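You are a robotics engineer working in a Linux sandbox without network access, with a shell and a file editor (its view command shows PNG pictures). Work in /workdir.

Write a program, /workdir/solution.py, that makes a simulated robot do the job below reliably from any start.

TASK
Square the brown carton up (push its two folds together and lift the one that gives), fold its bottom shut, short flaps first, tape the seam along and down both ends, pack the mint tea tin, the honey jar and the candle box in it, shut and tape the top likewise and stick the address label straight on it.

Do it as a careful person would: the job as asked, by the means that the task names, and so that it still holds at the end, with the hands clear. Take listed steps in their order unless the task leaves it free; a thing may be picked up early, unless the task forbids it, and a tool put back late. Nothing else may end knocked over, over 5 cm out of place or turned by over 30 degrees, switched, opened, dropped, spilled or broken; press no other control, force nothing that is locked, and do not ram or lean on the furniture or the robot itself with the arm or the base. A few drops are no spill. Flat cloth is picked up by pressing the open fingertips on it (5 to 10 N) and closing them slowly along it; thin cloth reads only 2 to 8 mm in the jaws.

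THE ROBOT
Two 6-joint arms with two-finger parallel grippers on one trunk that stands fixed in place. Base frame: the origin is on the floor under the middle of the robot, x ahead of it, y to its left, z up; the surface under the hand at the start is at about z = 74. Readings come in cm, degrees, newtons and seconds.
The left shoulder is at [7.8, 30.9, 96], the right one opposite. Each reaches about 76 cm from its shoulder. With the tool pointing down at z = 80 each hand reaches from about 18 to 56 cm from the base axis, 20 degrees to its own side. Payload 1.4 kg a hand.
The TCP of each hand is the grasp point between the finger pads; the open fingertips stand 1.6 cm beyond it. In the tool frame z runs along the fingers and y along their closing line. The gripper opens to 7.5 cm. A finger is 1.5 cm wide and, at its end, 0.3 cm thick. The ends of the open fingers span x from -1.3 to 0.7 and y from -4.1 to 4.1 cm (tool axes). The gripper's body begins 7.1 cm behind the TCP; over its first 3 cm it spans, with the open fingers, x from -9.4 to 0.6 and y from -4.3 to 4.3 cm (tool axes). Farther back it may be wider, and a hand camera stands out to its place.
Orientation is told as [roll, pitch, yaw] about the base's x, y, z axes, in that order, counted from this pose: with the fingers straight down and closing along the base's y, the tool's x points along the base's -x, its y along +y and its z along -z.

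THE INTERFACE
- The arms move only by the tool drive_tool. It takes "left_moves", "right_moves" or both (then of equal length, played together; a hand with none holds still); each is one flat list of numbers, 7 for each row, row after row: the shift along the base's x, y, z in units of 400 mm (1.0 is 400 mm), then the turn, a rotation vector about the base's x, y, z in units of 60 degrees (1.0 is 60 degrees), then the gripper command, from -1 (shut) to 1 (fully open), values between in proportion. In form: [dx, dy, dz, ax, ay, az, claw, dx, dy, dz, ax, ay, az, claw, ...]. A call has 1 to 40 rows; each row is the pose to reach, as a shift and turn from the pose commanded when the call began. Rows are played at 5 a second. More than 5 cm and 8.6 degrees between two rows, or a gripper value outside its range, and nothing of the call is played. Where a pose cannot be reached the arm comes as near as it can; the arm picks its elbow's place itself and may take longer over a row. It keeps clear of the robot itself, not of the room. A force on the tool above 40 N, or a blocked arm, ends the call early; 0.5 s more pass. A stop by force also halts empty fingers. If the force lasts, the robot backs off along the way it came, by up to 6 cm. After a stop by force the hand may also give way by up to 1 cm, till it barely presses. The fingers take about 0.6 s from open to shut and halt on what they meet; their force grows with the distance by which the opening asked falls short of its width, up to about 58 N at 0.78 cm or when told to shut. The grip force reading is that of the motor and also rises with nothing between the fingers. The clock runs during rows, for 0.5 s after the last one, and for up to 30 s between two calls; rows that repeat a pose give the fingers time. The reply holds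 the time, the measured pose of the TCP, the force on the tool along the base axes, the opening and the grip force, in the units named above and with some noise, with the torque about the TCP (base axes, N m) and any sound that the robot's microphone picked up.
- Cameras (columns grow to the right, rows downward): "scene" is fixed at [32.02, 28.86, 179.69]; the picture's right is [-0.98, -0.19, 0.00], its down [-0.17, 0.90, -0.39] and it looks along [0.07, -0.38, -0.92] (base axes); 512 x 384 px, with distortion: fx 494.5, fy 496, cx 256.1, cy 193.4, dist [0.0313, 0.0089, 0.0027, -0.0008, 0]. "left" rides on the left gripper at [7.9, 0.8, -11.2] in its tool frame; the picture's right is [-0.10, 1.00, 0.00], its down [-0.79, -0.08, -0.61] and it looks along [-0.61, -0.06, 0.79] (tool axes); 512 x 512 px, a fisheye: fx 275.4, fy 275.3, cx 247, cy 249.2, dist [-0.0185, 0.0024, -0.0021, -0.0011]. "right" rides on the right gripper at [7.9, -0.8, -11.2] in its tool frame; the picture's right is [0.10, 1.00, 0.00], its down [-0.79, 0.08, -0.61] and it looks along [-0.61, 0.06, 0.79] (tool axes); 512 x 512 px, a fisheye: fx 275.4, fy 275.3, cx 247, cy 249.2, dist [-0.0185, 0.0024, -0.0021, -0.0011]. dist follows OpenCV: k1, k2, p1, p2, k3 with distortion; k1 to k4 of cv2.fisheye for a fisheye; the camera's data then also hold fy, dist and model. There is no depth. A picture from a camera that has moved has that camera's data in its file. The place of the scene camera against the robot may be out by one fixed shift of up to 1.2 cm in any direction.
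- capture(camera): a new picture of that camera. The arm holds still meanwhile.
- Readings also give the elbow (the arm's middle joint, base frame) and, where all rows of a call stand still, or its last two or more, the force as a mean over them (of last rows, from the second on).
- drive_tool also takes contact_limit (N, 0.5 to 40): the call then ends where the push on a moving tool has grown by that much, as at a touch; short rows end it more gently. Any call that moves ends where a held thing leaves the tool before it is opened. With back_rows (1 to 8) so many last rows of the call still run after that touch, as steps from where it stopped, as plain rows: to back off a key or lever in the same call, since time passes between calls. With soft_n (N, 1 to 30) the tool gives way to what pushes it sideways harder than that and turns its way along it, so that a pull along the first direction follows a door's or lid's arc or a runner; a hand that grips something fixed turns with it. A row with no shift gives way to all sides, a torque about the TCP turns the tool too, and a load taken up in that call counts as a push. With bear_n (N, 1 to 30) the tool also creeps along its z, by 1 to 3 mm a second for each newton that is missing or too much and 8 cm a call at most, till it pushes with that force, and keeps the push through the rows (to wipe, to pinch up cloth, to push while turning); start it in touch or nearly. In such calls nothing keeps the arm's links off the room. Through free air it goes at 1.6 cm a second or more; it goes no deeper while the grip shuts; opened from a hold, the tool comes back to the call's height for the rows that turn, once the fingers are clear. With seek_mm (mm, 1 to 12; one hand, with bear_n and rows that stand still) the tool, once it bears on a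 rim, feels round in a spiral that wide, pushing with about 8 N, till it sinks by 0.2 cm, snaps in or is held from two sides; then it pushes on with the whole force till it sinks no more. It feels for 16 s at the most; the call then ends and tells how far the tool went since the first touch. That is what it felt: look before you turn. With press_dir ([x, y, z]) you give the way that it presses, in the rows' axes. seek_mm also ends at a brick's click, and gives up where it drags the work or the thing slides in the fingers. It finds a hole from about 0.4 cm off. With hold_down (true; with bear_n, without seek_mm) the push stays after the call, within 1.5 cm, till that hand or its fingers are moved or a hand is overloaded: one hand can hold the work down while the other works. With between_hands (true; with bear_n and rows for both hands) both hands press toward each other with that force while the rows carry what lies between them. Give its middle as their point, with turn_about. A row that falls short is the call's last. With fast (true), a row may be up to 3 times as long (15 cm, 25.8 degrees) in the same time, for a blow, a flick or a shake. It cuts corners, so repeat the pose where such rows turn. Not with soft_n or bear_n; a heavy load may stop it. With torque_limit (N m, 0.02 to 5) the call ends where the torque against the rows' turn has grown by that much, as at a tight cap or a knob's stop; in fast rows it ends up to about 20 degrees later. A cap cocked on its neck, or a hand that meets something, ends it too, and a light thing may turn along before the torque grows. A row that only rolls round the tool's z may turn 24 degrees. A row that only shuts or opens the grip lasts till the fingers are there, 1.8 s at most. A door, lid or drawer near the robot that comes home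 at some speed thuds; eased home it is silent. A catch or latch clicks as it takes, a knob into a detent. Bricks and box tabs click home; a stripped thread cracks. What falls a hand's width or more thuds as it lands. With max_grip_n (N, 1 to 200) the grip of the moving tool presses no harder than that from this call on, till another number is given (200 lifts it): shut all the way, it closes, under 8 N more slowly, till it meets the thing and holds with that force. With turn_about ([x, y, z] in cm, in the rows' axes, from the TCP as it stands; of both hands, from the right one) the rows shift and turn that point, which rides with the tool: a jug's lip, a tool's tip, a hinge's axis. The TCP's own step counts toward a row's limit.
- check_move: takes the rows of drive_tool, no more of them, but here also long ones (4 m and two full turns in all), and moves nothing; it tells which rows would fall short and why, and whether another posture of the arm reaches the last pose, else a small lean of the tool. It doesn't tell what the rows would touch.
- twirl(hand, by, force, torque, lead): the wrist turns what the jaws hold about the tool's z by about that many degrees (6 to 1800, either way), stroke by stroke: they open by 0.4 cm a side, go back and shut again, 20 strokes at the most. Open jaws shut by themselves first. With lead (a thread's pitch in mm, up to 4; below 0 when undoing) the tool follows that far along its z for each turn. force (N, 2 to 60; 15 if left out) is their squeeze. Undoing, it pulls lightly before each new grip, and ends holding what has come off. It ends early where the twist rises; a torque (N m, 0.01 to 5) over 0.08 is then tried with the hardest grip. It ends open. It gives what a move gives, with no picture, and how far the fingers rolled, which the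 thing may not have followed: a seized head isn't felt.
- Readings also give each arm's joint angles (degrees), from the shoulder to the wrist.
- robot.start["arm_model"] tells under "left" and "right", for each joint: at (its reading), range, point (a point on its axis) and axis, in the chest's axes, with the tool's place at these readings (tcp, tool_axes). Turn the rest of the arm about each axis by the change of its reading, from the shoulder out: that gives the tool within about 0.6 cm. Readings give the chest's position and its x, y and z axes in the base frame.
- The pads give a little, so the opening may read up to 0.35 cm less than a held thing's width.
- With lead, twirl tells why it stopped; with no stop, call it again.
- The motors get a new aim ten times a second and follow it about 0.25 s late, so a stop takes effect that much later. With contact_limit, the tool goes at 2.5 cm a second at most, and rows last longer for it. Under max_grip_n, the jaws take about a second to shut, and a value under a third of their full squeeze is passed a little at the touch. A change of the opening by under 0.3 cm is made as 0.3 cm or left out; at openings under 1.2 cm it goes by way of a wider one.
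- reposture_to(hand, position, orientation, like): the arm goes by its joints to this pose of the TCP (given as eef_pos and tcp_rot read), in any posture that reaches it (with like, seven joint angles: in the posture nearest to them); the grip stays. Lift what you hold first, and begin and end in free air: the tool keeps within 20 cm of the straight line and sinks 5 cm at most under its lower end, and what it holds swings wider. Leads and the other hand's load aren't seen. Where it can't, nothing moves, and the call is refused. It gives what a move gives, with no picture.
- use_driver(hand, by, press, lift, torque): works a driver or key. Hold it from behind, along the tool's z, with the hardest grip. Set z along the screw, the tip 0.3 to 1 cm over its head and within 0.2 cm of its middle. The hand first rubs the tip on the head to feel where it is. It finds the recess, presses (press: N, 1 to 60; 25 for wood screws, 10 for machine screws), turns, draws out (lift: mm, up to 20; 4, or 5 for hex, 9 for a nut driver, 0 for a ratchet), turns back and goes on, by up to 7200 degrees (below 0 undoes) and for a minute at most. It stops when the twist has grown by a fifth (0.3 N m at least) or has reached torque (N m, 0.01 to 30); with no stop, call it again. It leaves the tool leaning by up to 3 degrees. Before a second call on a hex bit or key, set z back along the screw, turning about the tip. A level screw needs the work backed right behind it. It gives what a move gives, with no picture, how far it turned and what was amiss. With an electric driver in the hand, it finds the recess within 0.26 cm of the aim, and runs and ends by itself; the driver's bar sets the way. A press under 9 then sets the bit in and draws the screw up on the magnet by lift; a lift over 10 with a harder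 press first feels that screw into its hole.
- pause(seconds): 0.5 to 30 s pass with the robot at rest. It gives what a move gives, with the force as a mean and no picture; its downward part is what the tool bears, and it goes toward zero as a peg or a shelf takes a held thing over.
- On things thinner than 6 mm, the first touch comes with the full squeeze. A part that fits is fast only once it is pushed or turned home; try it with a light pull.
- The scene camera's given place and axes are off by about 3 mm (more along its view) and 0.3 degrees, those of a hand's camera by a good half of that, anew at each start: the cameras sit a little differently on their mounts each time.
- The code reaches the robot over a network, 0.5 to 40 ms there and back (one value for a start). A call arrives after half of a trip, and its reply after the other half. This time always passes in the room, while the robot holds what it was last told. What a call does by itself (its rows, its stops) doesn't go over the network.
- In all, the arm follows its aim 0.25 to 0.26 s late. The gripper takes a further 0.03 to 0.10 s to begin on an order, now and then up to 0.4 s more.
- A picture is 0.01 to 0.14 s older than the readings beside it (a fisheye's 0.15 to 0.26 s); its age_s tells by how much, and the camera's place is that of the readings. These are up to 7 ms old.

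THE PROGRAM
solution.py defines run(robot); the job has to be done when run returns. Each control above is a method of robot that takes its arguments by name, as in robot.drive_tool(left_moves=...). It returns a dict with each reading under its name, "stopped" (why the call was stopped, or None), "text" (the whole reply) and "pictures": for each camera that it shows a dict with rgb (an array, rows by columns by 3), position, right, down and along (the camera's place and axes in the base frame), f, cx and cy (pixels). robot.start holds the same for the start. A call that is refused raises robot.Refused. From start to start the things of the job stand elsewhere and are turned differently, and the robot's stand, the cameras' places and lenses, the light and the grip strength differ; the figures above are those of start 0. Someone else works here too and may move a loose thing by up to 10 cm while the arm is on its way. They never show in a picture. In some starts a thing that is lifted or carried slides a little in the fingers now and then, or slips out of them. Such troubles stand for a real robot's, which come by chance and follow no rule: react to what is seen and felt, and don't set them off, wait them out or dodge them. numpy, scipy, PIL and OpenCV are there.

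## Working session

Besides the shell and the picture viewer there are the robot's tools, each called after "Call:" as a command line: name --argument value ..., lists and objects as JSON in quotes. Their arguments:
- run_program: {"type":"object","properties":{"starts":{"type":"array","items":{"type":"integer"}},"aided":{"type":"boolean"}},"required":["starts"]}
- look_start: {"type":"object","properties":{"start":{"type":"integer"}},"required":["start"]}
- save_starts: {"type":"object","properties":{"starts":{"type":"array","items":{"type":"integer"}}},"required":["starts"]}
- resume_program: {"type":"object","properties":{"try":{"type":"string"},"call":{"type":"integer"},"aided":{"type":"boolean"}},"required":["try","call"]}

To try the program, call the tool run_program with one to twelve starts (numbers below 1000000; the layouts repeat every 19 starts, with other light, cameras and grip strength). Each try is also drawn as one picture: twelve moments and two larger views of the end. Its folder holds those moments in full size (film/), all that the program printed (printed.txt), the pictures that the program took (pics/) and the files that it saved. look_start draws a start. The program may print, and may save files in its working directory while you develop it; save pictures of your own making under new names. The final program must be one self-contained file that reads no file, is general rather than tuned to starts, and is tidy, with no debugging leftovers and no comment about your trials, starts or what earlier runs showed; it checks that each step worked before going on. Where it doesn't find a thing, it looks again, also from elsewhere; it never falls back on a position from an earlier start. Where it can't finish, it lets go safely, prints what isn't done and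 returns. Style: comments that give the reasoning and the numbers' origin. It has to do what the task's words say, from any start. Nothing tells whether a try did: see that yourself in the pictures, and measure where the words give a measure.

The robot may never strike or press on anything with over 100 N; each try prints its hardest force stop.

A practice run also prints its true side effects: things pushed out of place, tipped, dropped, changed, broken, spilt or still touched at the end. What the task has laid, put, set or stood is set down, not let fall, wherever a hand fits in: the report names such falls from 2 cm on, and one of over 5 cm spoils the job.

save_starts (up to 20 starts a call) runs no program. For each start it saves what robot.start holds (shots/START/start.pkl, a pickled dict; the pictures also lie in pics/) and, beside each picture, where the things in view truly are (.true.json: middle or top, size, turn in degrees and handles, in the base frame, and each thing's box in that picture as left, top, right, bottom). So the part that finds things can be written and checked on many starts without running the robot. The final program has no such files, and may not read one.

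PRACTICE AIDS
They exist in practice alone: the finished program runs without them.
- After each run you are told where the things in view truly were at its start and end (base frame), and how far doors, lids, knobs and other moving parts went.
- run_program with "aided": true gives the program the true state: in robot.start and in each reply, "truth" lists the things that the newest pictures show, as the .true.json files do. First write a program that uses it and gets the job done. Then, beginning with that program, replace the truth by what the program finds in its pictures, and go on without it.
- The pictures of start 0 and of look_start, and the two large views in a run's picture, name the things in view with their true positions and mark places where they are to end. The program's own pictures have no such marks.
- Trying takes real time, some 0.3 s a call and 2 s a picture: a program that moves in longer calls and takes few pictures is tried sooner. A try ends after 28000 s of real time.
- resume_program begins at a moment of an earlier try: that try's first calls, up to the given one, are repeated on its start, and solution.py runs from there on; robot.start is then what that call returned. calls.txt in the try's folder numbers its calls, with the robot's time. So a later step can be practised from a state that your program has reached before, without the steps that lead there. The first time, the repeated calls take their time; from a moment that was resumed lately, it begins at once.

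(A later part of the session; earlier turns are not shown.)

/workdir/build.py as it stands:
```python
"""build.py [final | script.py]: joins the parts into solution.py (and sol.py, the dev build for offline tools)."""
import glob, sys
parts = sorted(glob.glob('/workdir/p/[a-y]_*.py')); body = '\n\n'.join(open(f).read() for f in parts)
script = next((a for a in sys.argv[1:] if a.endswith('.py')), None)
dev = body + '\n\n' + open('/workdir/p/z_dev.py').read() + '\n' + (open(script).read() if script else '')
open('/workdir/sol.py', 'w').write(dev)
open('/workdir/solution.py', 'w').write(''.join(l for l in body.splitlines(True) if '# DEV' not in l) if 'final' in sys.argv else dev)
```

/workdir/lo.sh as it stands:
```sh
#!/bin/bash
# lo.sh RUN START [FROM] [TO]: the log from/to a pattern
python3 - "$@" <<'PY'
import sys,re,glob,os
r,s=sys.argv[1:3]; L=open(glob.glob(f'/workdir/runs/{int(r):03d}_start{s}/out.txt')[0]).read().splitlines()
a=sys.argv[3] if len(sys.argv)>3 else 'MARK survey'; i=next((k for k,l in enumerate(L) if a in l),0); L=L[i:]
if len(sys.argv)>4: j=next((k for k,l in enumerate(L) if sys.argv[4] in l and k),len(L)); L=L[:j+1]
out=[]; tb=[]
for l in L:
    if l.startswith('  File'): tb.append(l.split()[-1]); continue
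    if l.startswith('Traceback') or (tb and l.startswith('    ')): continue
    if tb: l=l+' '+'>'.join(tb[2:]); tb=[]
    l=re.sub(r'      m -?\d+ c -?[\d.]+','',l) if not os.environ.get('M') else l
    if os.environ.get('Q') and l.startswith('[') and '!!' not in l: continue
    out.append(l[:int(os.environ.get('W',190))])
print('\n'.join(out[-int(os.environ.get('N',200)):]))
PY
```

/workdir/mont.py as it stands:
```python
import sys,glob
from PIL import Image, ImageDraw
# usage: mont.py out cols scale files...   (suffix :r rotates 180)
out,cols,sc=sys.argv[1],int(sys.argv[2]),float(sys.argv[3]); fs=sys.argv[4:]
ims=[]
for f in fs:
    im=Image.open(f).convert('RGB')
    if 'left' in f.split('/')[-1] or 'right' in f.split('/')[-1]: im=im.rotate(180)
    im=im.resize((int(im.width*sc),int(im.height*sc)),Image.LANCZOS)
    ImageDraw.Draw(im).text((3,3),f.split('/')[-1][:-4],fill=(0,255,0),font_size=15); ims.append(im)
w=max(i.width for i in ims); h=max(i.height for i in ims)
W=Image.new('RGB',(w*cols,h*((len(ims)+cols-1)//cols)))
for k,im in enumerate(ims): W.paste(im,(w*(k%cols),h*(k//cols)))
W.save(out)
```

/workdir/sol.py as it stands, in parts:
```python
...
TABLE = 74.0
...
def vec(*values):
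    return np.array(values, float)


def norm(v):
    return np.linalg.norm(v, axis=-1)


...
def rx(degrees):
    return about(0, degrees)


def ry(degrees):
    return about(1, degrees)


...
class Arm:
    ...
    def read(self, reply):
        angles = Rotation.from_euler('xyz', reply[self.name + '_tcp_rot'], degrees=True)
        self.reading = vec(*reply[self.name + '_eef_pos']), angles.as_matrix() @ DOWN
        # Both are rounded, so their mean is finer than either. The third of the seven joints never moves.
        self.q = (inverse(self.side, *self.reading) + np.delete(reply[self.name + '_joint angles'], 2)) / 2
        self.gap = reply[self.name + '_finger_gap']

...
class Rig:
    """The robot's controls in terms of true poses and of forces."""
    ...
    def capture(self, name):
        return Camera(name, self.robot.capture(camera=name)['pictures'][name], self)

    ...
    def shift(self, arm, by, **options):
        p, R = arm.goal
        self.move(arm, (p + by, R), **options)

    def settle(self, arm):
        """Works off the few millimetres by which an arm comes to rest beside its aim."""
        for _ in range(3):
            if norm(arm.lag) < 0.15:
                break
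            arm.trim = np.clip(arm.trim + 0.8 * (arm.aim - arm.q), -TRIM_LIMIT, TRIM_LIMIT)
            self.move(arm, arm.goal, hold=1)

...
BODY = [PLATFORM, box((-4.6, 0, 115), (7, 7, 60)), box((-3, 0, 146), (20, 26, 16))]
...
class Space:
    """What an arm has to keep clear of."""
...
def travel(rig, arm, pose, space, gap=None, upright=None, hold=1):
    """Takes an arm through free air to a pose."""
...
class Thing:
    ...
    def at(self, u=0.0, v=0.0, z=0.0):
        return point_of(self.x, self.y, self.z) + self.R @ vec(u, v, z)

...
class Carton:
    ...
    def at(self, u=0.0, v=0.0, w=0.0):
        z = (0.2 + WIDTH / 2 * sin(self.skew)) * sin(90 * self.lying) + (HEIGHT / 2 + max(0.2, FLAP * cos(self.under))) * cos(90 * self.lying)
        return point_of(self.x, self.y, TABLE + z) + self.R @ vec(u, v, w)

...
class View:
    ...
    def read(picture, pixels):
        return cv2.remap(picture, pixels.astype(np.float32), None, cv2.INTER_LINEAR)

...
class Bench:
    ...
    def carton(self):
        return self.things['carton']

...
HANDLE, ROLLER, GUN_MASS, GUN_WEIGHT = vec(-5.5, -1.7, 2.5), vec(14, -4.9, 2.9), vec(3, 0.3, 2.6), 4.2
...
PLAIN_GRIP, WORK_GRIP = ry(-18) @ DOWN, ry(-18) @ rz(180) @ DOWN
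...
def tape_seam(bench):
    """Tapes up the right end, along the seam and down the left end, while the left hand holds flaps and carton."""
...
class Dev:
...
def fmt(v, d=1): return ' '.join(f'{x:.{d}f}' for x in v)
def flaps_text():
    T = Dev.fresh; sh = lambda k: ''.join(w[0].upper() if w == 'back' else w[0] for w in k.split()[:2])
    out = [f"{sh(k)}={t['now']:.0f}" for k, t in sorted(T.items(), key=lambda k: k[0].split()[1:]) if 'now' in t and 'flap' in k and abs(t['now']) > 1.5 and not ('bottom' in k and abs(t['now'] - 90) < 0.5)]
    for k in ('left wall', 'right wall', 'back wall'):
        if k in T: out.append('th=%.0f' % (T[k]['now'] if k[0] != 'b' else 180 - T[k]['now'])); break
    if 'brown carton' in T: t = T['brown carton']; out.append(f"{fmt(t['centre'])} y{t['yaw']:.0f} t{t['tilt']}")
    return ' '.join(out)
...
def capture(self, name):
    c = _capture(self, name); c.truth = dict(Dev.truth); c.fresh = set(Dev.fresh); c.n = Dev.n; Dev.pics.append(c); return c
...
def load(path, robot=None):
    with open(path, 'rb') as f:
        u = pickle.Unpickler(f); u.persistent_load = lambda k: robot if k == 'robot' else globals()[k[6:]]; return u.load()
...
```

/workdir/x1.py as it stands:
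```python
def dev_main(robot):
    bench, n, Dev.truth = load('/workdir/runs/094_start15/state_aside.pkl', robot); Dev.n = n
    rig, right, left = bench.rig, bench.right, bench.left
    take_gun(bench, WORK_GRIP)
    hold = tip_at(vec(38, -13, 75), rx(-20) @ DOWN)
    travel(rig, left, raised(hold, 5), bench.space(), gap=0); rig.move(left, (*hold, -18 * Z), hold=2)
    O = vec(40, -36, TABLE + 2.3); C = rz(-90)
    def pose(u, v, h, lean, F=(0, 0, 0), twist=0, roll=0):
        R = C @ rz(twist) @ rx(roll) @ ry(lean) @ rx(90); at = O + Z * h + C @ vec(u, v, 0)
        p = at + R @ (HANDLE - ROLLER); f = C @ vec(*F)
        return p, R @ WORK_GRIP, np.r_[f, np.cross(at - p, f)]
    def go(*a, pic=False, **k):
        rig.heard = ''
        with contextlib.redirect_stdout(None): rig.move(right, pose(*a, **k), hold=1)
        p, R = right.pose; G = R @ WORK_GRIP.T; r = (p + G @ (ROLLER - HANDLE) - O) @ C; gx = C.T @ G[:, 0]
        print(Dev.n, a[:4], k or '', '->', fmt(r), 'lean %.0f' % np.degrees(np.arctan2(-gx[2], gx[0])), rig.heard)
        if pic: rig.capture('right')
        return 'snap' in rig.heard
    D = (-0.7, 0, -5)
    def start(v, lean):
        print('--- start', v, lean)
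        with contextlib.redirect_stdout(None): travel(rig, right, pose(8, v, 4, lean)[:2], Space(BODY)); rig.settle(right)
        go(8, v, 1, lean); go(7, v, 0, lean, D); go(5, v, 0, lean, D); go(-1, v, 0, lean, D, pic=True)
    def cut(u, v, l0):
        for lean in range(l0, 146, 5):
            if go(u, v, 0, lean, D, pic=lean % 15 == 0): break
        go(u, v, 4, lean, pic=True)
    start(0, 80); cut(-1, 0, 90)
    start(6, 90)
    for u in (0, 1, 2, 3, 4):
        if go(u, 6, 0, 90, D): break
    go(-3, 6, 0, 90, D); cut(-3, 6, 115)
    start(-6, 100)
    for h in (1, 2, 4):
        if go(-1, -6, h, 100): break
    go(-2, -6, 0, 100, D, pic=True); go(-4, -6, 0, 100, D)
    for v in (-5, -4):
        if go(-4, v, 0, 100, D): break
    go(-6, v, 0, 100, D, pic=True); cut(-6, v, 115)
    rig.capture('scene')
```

View /workdir/v/a.png

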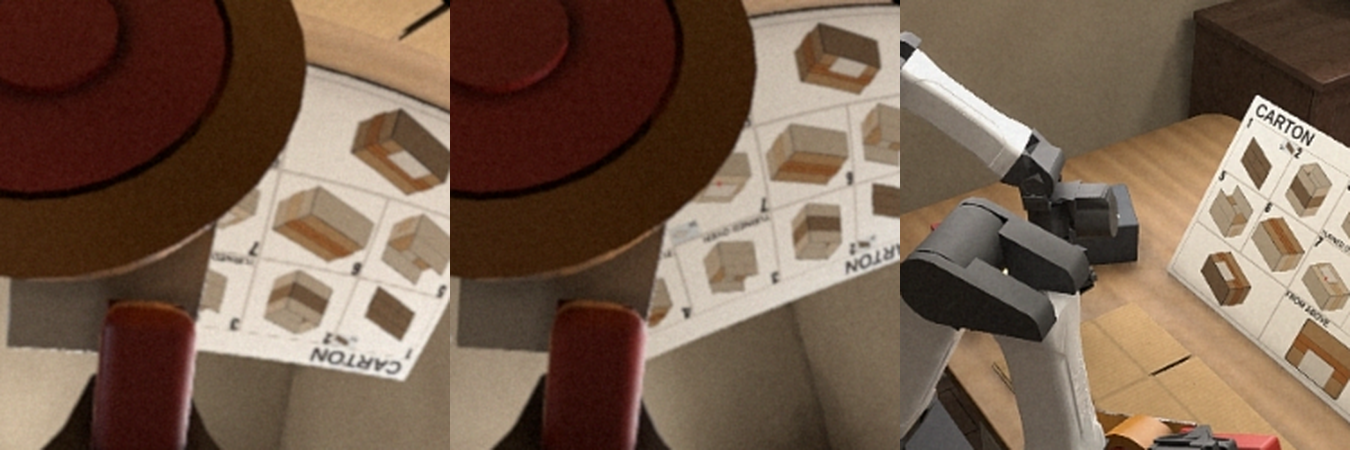

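```bash
cd /workdir; python3 - <<'E'
s=open('x1.py').read()
i=s.index("    def start(v, lean):")
s=s[:i]+'''    def start(v, lean):
        print('--- start', v, lean)
        with contextlib.redirect_stdout(None): travel(rig, right, pose(11, v, 4, lean)[:2], Space(BODY)); rig.settle(right)
        go(11, v, 1, lean); go(10, v, 0, lean, D); go(8, v, 0, lean, D); go(4, v, 0, lean, D)
    def cut(u, v, l0, du=0):
        for lean in range(l0, 146, 5):
            u += du
            if go(u, v, 0, lean, D): break
        go(u, v, 4, lean)
    start(0, 50); cut(4, 0, 70)
    start(6, 58); go(2, 6, 0, 90, D)
    for u in (3, 4, 5, 6):
        if go(u, 6, 0, 90, D): break
    go(0, 6, 0, 90, D); cut(0, 6, 100, -0.5)
    start(-6, 66); go(2, -6, 0, 100, D)
    for h in (1, 2, 4):
        if go(2, -6, h, 100): break
    go(1, -6, 0, 100, D); go(-1, -6, 0, 100, D)
    for v in (-5, -4):
        if go(-1, v, 0, 100, D): break
    go(-3, v, 0, 100, D); cut(-3, v, 115)
    rig.shift(right, 6 * Z - 10 * Y); rig.capture('scene'); rig.capture('left')
'''
s=s.replace("O = vec(40, -36, TABLE + 2.3)","O = vec(42, -35, TABLE + 2.3)").replace("vec(38, -13, 75), rx(-20)","vec(38, -11, 75), rx(-30)")
open('x1.py','w').write(s)
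E
python3 build.py x1.py
```

```text
(no output)
```

Call:
resume_program --try "094_start15" --call 97 --aided true

```text
start 15: the program ran to its end; ended at 288 s after 84 calls; force stops 0; side effects: parcel gun is still touched; gift tea is still touched; picture: runs/098_start15/film.png
truly, at the start (base frame, cm): brown carton middle [41.7, -20.1, 74.2], turned -90.0 degrees; mint tea tin middle [37.3, 1.5, 78.0], turned 86.0 degrees; brown carton inside top [37.5, -20.1, 81.8], turned -90.0 degrees; honey jar middle [37.8, 8.8, 77.8], turned 86.0 degrees; candle box middle [38.2, 16.2, 77.1], turned 176.0 degrees; address label middle [55.2, 7.8, 81.5], turned -115.0 degrees; brown carton back bottom flap middle [33.1, -35.2, 75.1], turned to 0.0 degrees (shut 90.0, open 0.0); brown carton front bottom flap middle [33.1, -20.2, 74.2], turned to 0.0 degrees (shut 90.0, open 0.0); brown carton back wall middle [41.8, -35.1, 75.1], turned to 178.0 degrees (shut 90.0, open 0.0); brown carton left bottom flap middle [33.4, -16.7, 74.8], turned to 0.0 degrees (shut 90.0, open 0.0); brown carton right bottom flap middle [33.5, -38.7, 74.4], turned to -0.0 degrees (shut 90.0, open 0.0); brown carton left wall middle [41.7, -16.6, 74.8], turned to 2.0 degrees (shut 90.0, open 0.0); brown carton right wall middle [41.8, -38.7, 74.4], turned to 2.0 degrees (shut 90.0, open 0.0); brown carton back top flap middle [50.4, -35.1, 75.1], turned to 0.0 degrees (shut 90.0, open 0.0); brown carton front top flap middle [50.3, -20.1, 74.2], turned to 0.0 degrees (shut 90.0, open 0.0); brown carton left top flap middle [49.9, -16.6, 74.8], turned to 0.0 degrees (shut 90.0, open 0.0)
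truly, at the end (base frame, cm): brown carton middle [41.7, -20.1, 74.2], turned -90.0 degrees; mint tea tin middle [37.6, 1.2, 78.0], turned 88.0 degrees; brown carton inside top [37.5, -20.1, 81.8], turned -90.0 degrees; honey jar middle [37.8, 8.8, 77.8], turned 87.0 degrees; candle box middle [38.3, 16.2, 77.1], turned 177.0 degrees; address label middle [55.2, 7.8, 81.5], turned -115.0 degrees; red tape gun middle [35.8, -56.1, 90.6], turned 112.0 degrees; brown carton left bottom flap middle [33.5, -16.6, 74.8], turned to -0.0 degrees (shut 90.0, open 0.0); brown carton left wall middle [41.7, -16.6, 74.8], turned to 2.0 degrees (shut 90.0, open 0.0); brown carton front bottom flap middle [33.1, -20.1, 74.2], turned to 0.1 degrees (shut 90.0, open 0.0); brown carton left top flap middle [49.9, -16.6, 74.8], turned to -0.0 degrees (shut 90.0, open 0.0); gift tray middle [37.8, 8.8, 74.7], turned 87.0 degrees; brown carton front top flap middle [50.3, -20.1, 74.2], turned to 0.0 degrees (shut 90.0, open 0.0); label feeder middle [57.5, 6.7, 77.7], turned -115.0 degrees; brown carton back bottom flap middle [33.1, -35.1, 75.1], turned to 0.4 degrees (shut 90.0, open 0.0); brown carton back wall middle [41.8, -35.1, 75.1], turned to 178.0 degrees (shut 90.0, open 0.0)
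truly, parts that move: brown carton back bottom flap turns from 90 (shut) to 0 (open) degrees: 0 at the start, 0 to 0.4 on the way, 0.4 at the end; brown carton front bottom flap turns from 90 (shut) to 0 (open) degrees: 0 at the start, 0 to 0.1 on the way, 0.1 at the end; brown carton back wall turns from 90 (shut) to 0 (open) degrees: 178 at the start, 178 to 178 on the way, 178 at the end; brown carton left bottom flap turns from 90 (shut) to 0 (open) degrees: 0 at the start, 0 to 0 on the way, -0 at the end; brown carton right bottom flap turns from 90 (shut) to 0 (open) degrees: -0 at the start, -0 to 0.1 on the way, 0 at the end; brown carton left wall turns from 90 (shut) to 0 (open) degrees: 2 at the start, 2 to 2 on the way, 2 at the end; brown carton right wall turns from 90 (shut) to 0 (open) degrees: 2 at the start, 2 to 2 on the way, 2 at the end; brown carton back top flap turns from 90 (shut) to 0 (open) degrees: 0 at the start, 0 to 0.4 on the way, 0.4 at the end
wall 261 cpu 2
```

```bash
cd /workdir; ./lo.sh 98 15 "--- start" | cut -c1-140; ls runs/098_start15/pics/*.png | sed 's/.*\///' | tr '\n' ' '
```

```text
--- start 0 50
110 (11, 0, 1, 50)  -> 11.0 -0.1 1.1 lean 50 
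111 (10, 0, 0, 50)  -> 10.4 -0.1 0.1 lean 50 
112 (8, 0, 0, 50)  -> 8.4 -0.1 0.2 lean 49 
113 (4, 0, 0, 50)  -> 4.3 -0.0 0.4 lean 49 
114 (4, 0, 0, 70)  -> 4.8 0.2 0.3 lean 69 
115 (4, 0, 0, 75)  -> 4.8 0.2 0.4 lean 74 
116 (4, 0, 0, 80)  -> 4.7 0.2 0.3 lean 79 
117 (4, 0, 0, 85)  -> 4.7 0.3 0.3 lean 84 
118 (4, 0, 0, 90)  -> 4.7 0.3 0.3 lean 89 
119 (4, 0, 0, 95)  -> 4.6 0.2 0.3 lean 94 
120 (4, 0, 0, 100)  -> 4.6 0.3 0.3 lean 99 
121 (4, 0, 0, 105)  -> 4.5 0.3 0.3 lean 104 
122 (4, 0, 0, 110)  -> 4.6 0.3 0.3 lean 109 
123 (4, 0, 0, 115)  -> 4.7 0.4 0.3 lean 114 
124 (4, 0, 0, 120)  -> 4.7 0.4 0.4 lean 119 
125 (4, 0, 0, 125)  -> 4.8 0.4 0.3 lean 124 
126 (4, 0, 0, 130)  -> 5.0 0.4 0.3 lean 129 
127 (4, 0, 0, 135)  -> 5.1 0.4 0.3 lean 134 
128 (4, 0, 0, 140)  -> 5.2 0.4 0.5 lean 136 
129 (4, 0, 0, 145)  -> 5.4 0.5 1.4 lean 141 
130 (4, 0, 4, 145)  -> 3.4 -0.8 4.6 lean 147 
--- start 6 58
135 (11, 6, 1, 58)  -> 11.0 5.7 1.0 lean 58 
136 (10, 6, 0, 58)  -> 10.1 5.7 -0.1 lean 58 
137 (8, 6, 0, 58)  -> 8.4 5.8 -0.0 lean 58 
138 (4, 6, 0, 58)  -> 4.5 5.9 0.1 lean 57 
139 (2, 6, 0, 90)  -> 2.7 6.0 0.1 lean 89 
140 (3, 6, 0, 90)  -> 2.8 6.0 0.1 lean 90 
141 (4, 6, 0, 90)  -> 3.3 5.8 0.1 lean 91 
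142 (5, 6, 0, 90)  -> 3.9 5.8 0.1 lean 92 
143 (6, 6, 0, 90)  -> 4.8 5.6 0.1 lean 92 
144 (0, 6, 0, 90)  -> 0.3 6.2 0.2 lean 90 
145 (-0.5, 6, 0, 100)  -> 0.3 6.1 0.2 lean 100 
146 (-1.0, 6, 0, 105)  -> -0.5 6.1 0.2 lean 105 
147 (-1.5, 6, 0, 110)  -> -1.1 6.1 0.3 lean 110 
148 (-2.0, 6, 0, 115)  -> -1.4 6.2 0.2 lean 115 
149 (-2.5, 6, 0, 120)  -> -1.4 6.2 0.3 lean 119 
150 (-3.0, 6, 0, 125)  -> -1.4 6.5 0.3 lean 124 
151 (-3.5, 6, 0, 130)  -> -1.8 6.7 0.3 lean 128 
152 (-4.0, 6, 0, 135)  -> -2.6 6.7 0.3 lean 133 
153 (-4.5, 6, 0, 140)  -> -2.7 7.1 0.9 lean 136 
154 (-5.0, 6, 0, 145)  -> -2.7 7.8 1.7 lean 140 
155 (-5.0, 6, 4, 145)  -> -4.8 5.7 4.1 lean 146 
--- start -6 66
158 (11, -6, 1, 66)  -> 11.1 -6.2 1.2 lean 66 
159 (10, -6, 0, 66)  -> 9.9 -6.3 0.0 lean 66 
160 (8, -6, 0, 66)  -> 7.9 -6.0 0.1 lean 66 
161 (4, -6, 0, 66)  -> 4.0 -5.9 0.2 lean 65 
162 (2, -6, 0, 100)  -> 2.8 -5.6 0.3 lean 99 
163 (2, -6, 1, 100)  -> 1.9 -6.3 0.8 lean 101 
164 (2, -6, 2, 100)  -> 1.9 -6.2 1.9 lean 101 
165 (2, -6, 4, 100)  -> 1.8 -6.3 3.9 lean 101 
166 (1, -6, 0, 100)  -> -0.3 -6.6 0.2 lean 103 
167 (-1, -6, 0, 100)  -> -1.3 -6.3 0.1 lean 100 
168 (-1, -5, 0, 100)  -> -1.6 -5.6 0.1 lean 101 
169 (-1, -4, 0, 100)  -> -1.6 -4.7 -0.1 lean 101 
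170 (-3, -4, 0, 100)  -> -2.2 -4.1 -0.1 lean 99 
171 (-3, -4, 0, 115)  -> -1.9 -3.6 -0.0 lean 113 
172 (-3, -4, 0, 120)  -> -1.9 -3.6 0.0 lean 118 
173 (-3, -4, 0, 125)  -> -1.8 -3.5 0.1 lean 124 
174 (-3, -4, 0, 130)  -> -1.7 -3.5 0.1 lean 128 
175 (-3, -4, 0, 135)  -> -1.7 -3.6 0.1 lean 132 
176 (-3, -4, 0, 140)  -> -1.6 -3.4 0.9 lean 136 
177 (-3, -4, 0, 145)  -> -1.4 -3.3 1.9 lean 141 
178 (-3, -4, 4, 145)  -> -3.7 -4.9 4.7 lean 147 
[179] r 40.0 -59.6 94.7 e -0.2 -0.1 0.1 F -0 6 -3 gap 2.18 | th=2
121_scene.png 123_right.png 124_scene.png 213_scene.png 214_left.png 
```

```bash
cd /workdir; cat > xw.py <<'E'
def watch_gun(bench, chunk=2, cams=(), when=lambda r: True):
    rig, right = bench.rig, bench.right
    plain = Rig.drive
    def drive(self, part, options):
        p, R = right.pose; r = (p + R @ ((ROLLER - HANDLE) @ WORK_GRIP) - bench.carton.at()) @ bench.carton.R
        if right not in part[0] or not right.cargo or norm(r) > 17 or abs(r[1]) > 4: return plain(self, part, options)
        for i in range(0, len(part), chunk):
            before = len(rig.heard)
            with contextlib.redirect_stdout(None): plain(self, part[i:i + chunk], options)
            c = bench.carton; p, R = right.pose; G = c.R.T @ R @ WORK_GRIP.T; r = (p - c.at()) @ c.R + G @ (ROLLER - HANDLE)
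            pg, Rg = right.goal; g = (pg + Rg @ ((ROLLER - HANDLE) @ WORK_GRIP) - c.at()) @ c.R
            print(f'<{Dev.n}> want', fmt(g), '| is', fmt(r), 'lean %.0f tilt %.1f twist %.1f' % (np.degrees(np.arctan2(-G[2, 0], G[0, 0])), np.degrees(np.arcsin(G[2, 2])), np.degrees(np.arcsin(G[0, 2]))), 'F', fmt(vec(*Dev.reply['right_force']) @ c.R, 0), rig.heard[before:].replace('heard: ', '>>'), flaps_text())
            if when(r):
                for cam in cams: rig.capture(cam)
    Rig.drive = drive
E
cat xw.py > x1.py; cat >> x1.py <<'E'
def dev_main(robot):
    bench, n, Dev.truth = load('/workdir/runs/094_start0/state_bottom.pkl', robot); Dev.n = n
    watch_gun(bench, 3, ['left'], lambda r: -4 < r[0] < 5)
    tape_seam(bench)
E
python3 build.py x1.py
```

```text
(no output)
```

Call:
resume_program --try "094_start0" --call 341 --aided true

```text
start 0: the program ran to its end; ended at 742 s after 87 calls; force stops 0; side effects: none; picture: runs/099_start0/film.png
truly, at the start (base frame, cm): brown carton middle [40.9, -18.6, 74.2], turned -93.0 degrees; mint tea tin middle [34.6, 16.5, 78.0], turned -92.0 degrees; brown carton inside top [36.7, -18.4, 81.8], turned -93.0 degrees; honey jar middle [34.4, 9.1, 77.8], turned -92.0 degrees; candle box middle [34.1, 1.7, 77.1], turned -2.0 degrees; address label middle [53.9, 17.1, 81.5], turned -107.0 degrees; brown carton back bottom flap middle [31.4, -33.1, 75.1], turned to 0.0 degrees (shut 90.0, open 0.0); brown carton front bottom flap middle [32.3, -18.1, 74.2], turned to 0.0 degrees (shut 90.0, open 0.0); brown carton left bottom flap middle [32.9, -14.7, 74.8], turned to 0.0 degrees (shut 90.0, open 0.0); brown carton back wall middle [40.0, -33.6, 75.1], turned to 178.0 degrees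 (shut 90.0, open 0.0); brown carton left wall middle [41.1, -15.1, 74.8], turned to 2.0 degrees (shut 90.0, open 0.0); brown carton back top flap middle [48.7, -34.1, 75.1], turned to 0.0 degrees (shut 90.0, open 0.0); brown carton front top flap middle [49.5, -19.1, 74.2], turned to 0.0 degrees (shut 90.0, open 0.0); brown carton left top flap middle [49.3, -15.6, 74.8], turned to 0.0 degrees (shut 90.0, open 0.0); red tape gun middle [44.3, -52.2, 76.9], turned -7.0 degrees; gift tray middle [34.4, 9.1, 74.7], turned -92.0 degrees
truly, at the end (base frame, cm): brown carton middle [29.6, -26.3, 86.4], turned -51.0 degrees; mint tea tin middle [34.6, 16.5, 78.0], turned -92.0 degrees; brown carton inside top [35.6, -21.5, 90.6], turned -51.0 degrees; honey jar middle [34.4, 9.1, 77.8], turned -92.0 degrees; candle box middle [34.1, 1.7, 77.1], turned -2.0 degrees; address label middle [53.9, 17.1, 81.5], turned -107.0 degrees; brown carton right bottom flap middle [40.6, -27.4, 90.2], turned to 98.9 degrees (shut 90.0, open 0.0); brown carton right wall middle [42.9, -30.4, 86.4], turned to 87.4 degrees (shut 90.0, open 0.0); brown carton front bottom flap middle [32.6, -23.9, 91.2], turned to 90.3 degrees (shut 90.0, open 0.0); brown carton back bottom flap middle [39.0, -19.6, 91.2], turned to 90.3 degrees (shut 90.0, open 0.0); brown carton left bottom flap middle [31.1, -16.1, 90.6], turned to 93.3 degrees (shut 90.0, open 0.0); brown carton left wall middle [28.8, -13.0, 86.4], turned to 87.4 degrees (shut 90.0, open 0.0); brown carton right top flap middle [42.8, -30.4, 78.2], turned to 0.8 degrees (shut 90.0, open 0.0); brown carton front top flap middle [29.7, -26.3, 77.8], turned to 0.8 degrees (shut 90.0, open 0.0); brown carton back wall middle [42.0, -17.2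, 86.4], turned to 92.6 degrees (shut 90.0, open 0.0); brown carton left top flap middle [28.8, -12.9, 78.2], turned to -1.2 degrees (shut 90.0, open 0.0)
truly, parts that move: brown carton back bottom flap turns from 90 (shut) to 0 (open) degrees: 0 at the start, -28.4 to 90.6 on the way, 90.3 at the end; brown carton front bottom flap turns from 90 (shut) to 0 (open) degrees: 0 at the start, -29.6 to 90.4 on the way, 90.3 at the end; brown carton left bottom flap turns from 90 (shut) to 0 (open) degrees: 0 at the start, 0 to 154 on the way, 93.3 at the end; brown carton back wall turns from 90 (shut) to 0 (open) degrees: 178 at the start, 45 to 178 on the way, 92.6 at the end; brown carton left wall turns from 90 (shut) to 0 (open) degrees: 2 at the start, 2 to 135 on the way, 87.4 at the end; brown carton back top flap turns from 90 (shut) to 0 (open) degrees: 0 at the start, -5.7 to 7.5 on the way, -1.3 at the end; brown carton front top flap turns from 90 (shut) to 0 (open) degrees: 0 at the start, 0 to 5.4 on the way, 0.8 at the end; brown carton left top flap turns from 90 (shut) to 0 (open) degrees: 0 at the start, -2.1 to 0 on the way, -1.2 at the end
wall 203 cpu 6
```

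```bash
cd /workdir; grep -a "^<\|TAPE\|Trouble\|LOOK carton" runs/099_start0/out.txt | sed 's/th=.*t90//; s/[lr]b=[0-9]* //g' | cut -c1-130; ls runs/099_start0/pics/*.png | sed 's/.*\///' | tr '\n' ' '
```

```text
  LOOK carton 38.2 -19.9 -57.1 skew 86 moved 0.1 0.1 -1.2 score 0.36 err 0.4 0.2 0.0 -0.1
<362> want 15.0 -0.0 -2.8 | is 15.1 0.1 -3.2 lean 125 tilt -0.3 twist 0.4 F -2 1 -4  Bb=81 
<363> want 15.0 -0.0 -2.8 | is 14.8 -0.0 -3.1 lean 125 tilt -0.1 twist 0.4 F -5 -1 -4  Bb=81 
<364> want 15.0 -0.0 -2.8 | is 14.6 -0.2 -3.0 lean 125 tilt 0.2 twist 0.3 F -2 -1 -3  Bb=81 
<365> want 13.6 -0.0 -2.3 | is 13.9 -0.1 -1.4 lean 125 tilt -0.4 twist 0.0 F 8 1 -4  Bb=81 
<366> want 12.6 -0.0 -1.5 | is 12.2 -0.0 -0.6 lean 126 tilt -0.4 twist -0.0 F 10 0 -4  Bb=81 
<367> want 12.4 -0.0 0.5 | is 12.1 0.1 1.4 lean 125 tilt -0.9 twist 0.4 F 4 1 -7 >>rip Bb=81 
<368> want 12.4 -0.0 2.5 | is 12.0 0.1 3.5 lean 123 tilt -1.0 twist 0.3 F 4 1 -7 >>rip Bb=81 
<369> want 12.4 -0.0 4.5 | is 11.6 0.0 5.8 lean 121 tilt -0.8 twist 0.5 F 4 1 -6  Bb=81 
<370> want 12.3 -0.0 5.3 | is 12.0 -0.1 6.2 lean 117 tilt -0.3 twist 0.1 F 8 1 -1  Bb=81 
<371> want 12.2 -0.0 6.6 | is 12.0 -0.1 7.6 lean 112 tilt -0.6 twist 0.1 F 6 1 -1  Bb=81 
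<372> want 11.1 -0.0 7.0 | is 11.0 -0.0 7.9 lean 107 tilt -0.8 twist 0.4 F 4 1 -1  Bb=81 
<373> want 9.9 -0.0 6.6 | is 9.7 -0.3 7.1 lean 102 tilt 0.2 twist -0.2 F 5 1 1  Bb=84 
<374> want 8.0 -0.0 6.3 | is 7.2 -0.6 6.3 lean 102 tilt 0.9 twist -0.0 F 4 0 1  Bt=-2 ft=4 
<375> want 5.4 -0.0 6.3 | is 4.6 -0.6 6.4 lean 102 tilt 0.8 twist -0.1 F 4 1 2 >>rip Bt=-2 ft=4 
<377> want 2.9 -0.0 6.3 | is 2.3 -0.6 6.3 lean 101 tilt 0.7 twist 0.1 F 4 1 2 >>rip Bt=-2 ft=4 
<379> want 2.0 -0.0 6.3 | is 1.4 -0.5 6.4 lean 101 tilt 0.5 twist 0.2 F 4 1 3  Bt=-2 ft=4 
<384> want 0.5 -0.0 6.2 | is -0.9 -0.6 6.4 lean 99 tilt 0.7 twist 0.6 F 4 3 2  Bt=-5 ft=5 
<386> want -1.0 -0.0 6.1 | is -2.5 -0.6 6.4 lean 95 tilt 0.5 twist 0.7 F 2 1 4  Bt=-5 ft=5 
<388> want -2.5 -0.0 6.2 | is -3.9 -0.6 6.4 lean 91 tilt 0.6 twist 1.0 F 2 2 3  Bt=-6 ft=5 
<390> want -4.0 -0.0 6.3 | is -5.2 -0.6 6.3 lean 87 tilt 0.8 twist 1.4 F 2 3 3  Bt=-6 ft=5 
<391> want -5.4 -0.0 6.1 | is -6.9 -0.4 6.4 lean 83 tilt 0.2 twist 1.7 F 2 2 3  Bt=-6 ft=5 
<392> want -6.7 -0.0 6.1 | is -8.3 -0.1 6.4 lean 78 tilt -0.3 twist 1.5 F 0 1 2  Bt=-6 ft=5 
<393> want -8.1 -0.0 6.2 | is -9.1 0.1 6.5 lean 73 tilt -0.3 twist 1.4 F 3 -0 1 >>snap Bt=-6 ft=5 
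<394> want -9.3 -0.0 6.3 | is -10.5 0.1 6.7 lean 68 tilt -0.2 twist 1.3 F 2 -1 -8  Bt=-6 ft=5 
<395> want -10.2 -0.0 6.4 | is -11.3 0.3 6.8 lean 64 tilt -0.5 twist 1.0 F 3 -2 -7  Bt=-6 ft=5 
<396> want -11.1 -0.0 6.6 | is -12.4 0.3 6.8 lean 58 tilt -0.4 twist 1.2 F 4 -3 -8  Bt=-6 ft=5 
<397> want -12.1 -0.0 7.0 | is -13.4 0.5 6.9 lean 53 tilt -0.2 twist 1.6 F 4 -2 -7  Bt=-6 ft=5 
<398> want -13.1 -0.0 7.0 | is -14.3 0.5 6.9 lean 47 tilt -0.2 twist 1.4 F 4 -2 -6  Bt=-6 ft=5 
<399> want -14.0 -0.0 6.8 | is -15.1 0.6 6.7 lean 42 tilt -0.2 twist 1.4 F 5 -2 -6  Bt=-6 ft=5 
<400> want -14.3 -0.0 6.8 | is -15.6 0.7 6.8 lean 40 tilt -0.5 twist 1.4 F 4 -2 -5  Bt=-6 ft=5 
<401> want -14.3 -0.0 4.0 | is -14.7 0.2 4.4 lean 39 tilt 0.0 twist 0.5 F -0 -0 -2  Bt=-6 ft=5 
<402> want -12.4 -0.0 3.0 | is -12.5 0.2 3.8 lean 38 tilt -0.3 twist -0.3 F -5 -3 -0  Bt=-6 
<403> want -12.4 -0.0 0.4 | is -12.5 0.2 1.0 lean 38 tilt -0.3 twist -0.0 F -5 -3 -1  Bt=-6 
<404> want -12.4 -0.0 -1.3 | is -12.5 0.3 -0.6 lean 40 tilt -0.2 twist 0.0 F -7 2 -5  Bt=-6 
<405> want -12.4 -0.0 -1.4 | is -12.4 0.3 -0.4 lean 46 tilt -0.5 twist -0.3 F -8 2 -4  Bt=-6 
<406> want -12.4 -0.0 -1.4 | is -12.3 0.4 -0.4 lean 53 tilt -0.6 twist -0.0 F -8 2 -2  Bt=-5 
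<407> want -12.4 -0.0 -1.3 | is -12.4 0.4 -0.3 lean 56 tilt -0.7 twist 0.2 F -8 2 -2  Bt=-5 
<408> want -13.9 -0.0 -0.9 | is -14.5 0.4 -0.4 lean 57 tilt -0.4 twist 0.6 F 4 -2 -7  Bt=-5 
<409> want -15.6 -0.0 0.3 | is -16.1 0.5 0.7 lean 58 tilt -0.4 twist 0.3 F -0 1 -7  Bt=-5 
<410> want -15.8 -0.0 2.9 | is -16.3 0.5 3.5 lean 60 tilt -1.0 twist -0.1 F -0 0 -8  Bt=-5 
<411> want -16.1 -0.0 5.5 | is -16.4 0.5 6.1 lean 63 tilt -0.9 twist -0.1 F -0 -1 -8  Bt=-5 
<412> want -16.4 -0.0 8.1 | is -16.7 0.5 8.9 lean 65 tilt -1.1 twist -0.1 F -1 0 -6  Bt=-5 
<413> want -16.5 -0.0 9.0 | is -16.8 0.3 9.7 lean 66 tilt -0.6 twist -0.1 F -1 0 -7  Bt=-5 
  TAPE right end 32 0 0 0 0 0 0 0 0 0 0 0 0 0 0 0 [0.  0.1 0. ]
  TAPE seam 0 0 0 0 0 0 0 0 0 0 0 0 20 34 36 35 35 24 26 25 25 [0.8 1.  0.4]
  TAPE left end 0 0 0 0 0 0 0 0 0 0 0 0 0 0 0 0 [1. 0. 0.]
387_scene.png 390_right.png 391_scene.png 400_left.png 401_scene.png 422_left.png 425_left.png 427_left.png 432_left.png 434_left.png 436_left.png 470_right.png 471_scene.png 473_left.png 475_right.png 476_scene.png 
```

```bash
cd /workdir; P=runs/099_start0/pics; python3 mont.py v/a.png 3 0.9 $P/422_left.png $P/427_left.png $P/432_left.png $P/436_left.png $P/473_left.png $P/475_right.png
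```

```text
(no output)
```

View /workdir/v/a.png

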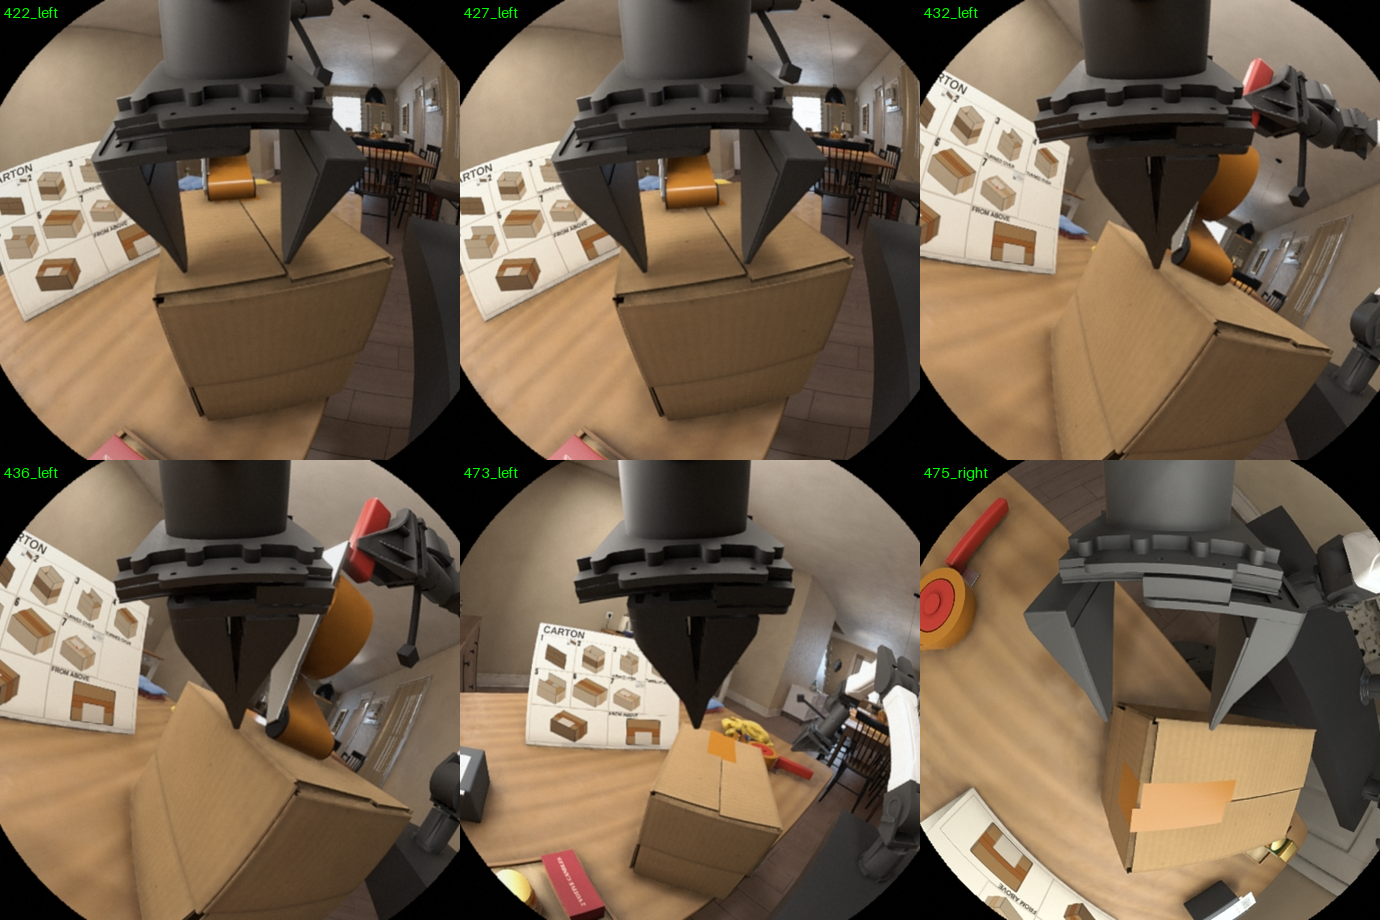

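```bash
cd /workdir; cat xw.py > x1.py; cat >> x1.py <<'E'
def gun_pose(carton, u, w, lean):
    R = carton.R @ ry(lean) @ rx(90)
    return carton.at(u, -1.1, w) + R @ (HANDLE - ROLLER), R @ WORK_GRIP
def dev_main(robot):
    bench, n, Dev.truth = load('/workdir/runs/094_start0/state_bottom.pkl', robot); Dev.n = n
    watch_gun(bench, 5, ['left', 'right'], lambda r: r[0] > 14 or 1 < r[0] < 2.5)
    tape_seam(bench)
E
python3 build.py x1.py
```

```text
(no output)
```

Call:
resume_program --try "094_start0" --call 341 --aided true

```text
start 0: the program ran to its end; ended at 734 s after 78 calls; force stops 0; side effects: none; picture: runs/100_start0/film.png
truly, at the start (base frame, cm): brown carton middle [40.9, -18.6, 74.2], turned -93.0 degrees; mint tea tin middle [34.6, 16.5, 78.0], turned -92.0 degrees; brown carton inside top [36.7, -18.4, 81.8], turned -93.0 degrees; honey jar middle [34.4, 9.1, 77.8], turned -92.0 degrees; candle box middle [34.1, 1.7, 77.1], turned -2.0 degrees; address label middle [53.9, 17.1, 81.5], turned -107.0 degrees; brown carton back bottom flap middle [31.4, -33.1, 75.1], turned to 0.0 degrees (shut 90.0, open 0.0); brown carton front bottom flap middle [32.3, -18.1, 74.2], turned to 0.0 degrees (shut 90.0, open 0.0); brown carton left bottom flap middle [32.9, -14.7, 74.8], turned to 0.0 degrees (shut 90.0, open 0.0); brown carton back wall middle [40.0, -33.6, 75.1], turned to 178.0 degrees (shut 90.0, open 0.0); brown carton left wall middle [41.1, -15.1, 74.8], turned to 2.0 degrees (shut 90.0, open 0.0); brown carton back top flap middle [48.7, -34.1, 75.1], turned to 0.0 degrees (shut 90.0, open 0.0); brown carton front top flap middle [49.5, -19.1, 74.2], turned to 0.0 degrees (shut 90.0, open 0.0); brown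 carton left top flap middle [49.3, -15.6, 74.8], turned to 0.0 degrees (shut 90.0, open 0.0); red tape gun middle [44.3, -52.2, 76.9], turned -7.0 degrees; gift tray middle [34.4, 9.1, 74.7], turned -92.0 degrees
truly, at the end (base frame, cm): brown carton middle [30.4, -25.6, 86.4], turned -55.0 degrees; mint tea tin middle [34.6, 16.5, 78.0], turned -92.0 degrees; brown carton inside top [36.6, -21.2, 90.6], turned -55.0 degrees; honey jar middle [34.4, 9.1, 77.8], turned -92.0 degrees; candle box middle [34.1, 1.7, 77.1], turned -2.0 degrees; address label middle [53.9, 17.1, 81.5], turned -107.0 degrees; brown carton right bottom flap middle [41.3, -27.4, 90.2], turned to 98.9 degrees (shut 90.0, open 0.0); brown carton right wall middle [43.3, -30.5, 86.4], turned to 87.4 degrees (shut 90.0, open 0.0); brown carton front bottom flap middle [33.5, -23.4, 91.2], turned to 90.3 degrees (shut 90.0, open 0.0); brown carton left bottom flap middle [32.4, -15.5, 90.6], turned to 92.9 degrees (shut 90.0, open 0.0); brown carton back bottom flap middle [40.2, -19.5, 91.4], turned to 87.0 degrees (shut 90.0, open 0.0); brown carton left wall middle [30.4, -12.3, 86.4], turned to 87.4 degrees (shut 90.0, open 0.0); brown carton right top flap middle [43.3, -30.5, 78.2], turned to 0.8 degrees (shut 90.0, open 0.0); brown carton front top flap middle [30.4, -25.6, 77.8], turned to 1.1 degrees (shut 90.0, open 0.0); brown carton back wall middle [43.3, -17.2, 86.4], turned to 92.6 degrees (shut 90.0, open 0.0); brown carton left top flap middle [30.3, -12.2, 78.2], turned to -1.2 degrees (shut 90.0, open 0.0)
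truly, parts that move: brown carton back bottom flap turns from 90 (shut) to 0 (open) degrees: 0 at the start, 0 to 87 on the way, 87 at the end; brown carton front bottom flap turns from 90 (shut) to 0 (open) degrees: 0 at the start, 0 to 90.4 on the way, 90.3 at the end; brown carton left bottom flap turns from 90 (shut) to 0 (open) degrees: 0 at the start, 0 to 92.9 on the way, 92.9 at the end; brown carton back wall turns from 90 (shut) to 0 (open) degrees: 178 at the start, 92.6 to 178 on the way, 92.6 at the end; brown carton left wall turns from 90 (shut) to 0 (open) degrees: 2 at the start, 2 to 87.4 on the way, 87.4 at the end; brown carton back top flap turns from 90 (shut) to 0 (open) degrees: 0 at the start, 0 to 1.1 on the way, 0.1 at the end; brown carton front top flap turns from 90 (shut) to 0 (open) degrees: 0 at the start, 0 to 1.1 on the way, 1.1 at the end; brown carton left top flap turns from 90 (shut) to 0 (open) degrees: 0 at the start, -1.2 to 0 on the way, -1.2 at the end
wall 202 cpu 6
```

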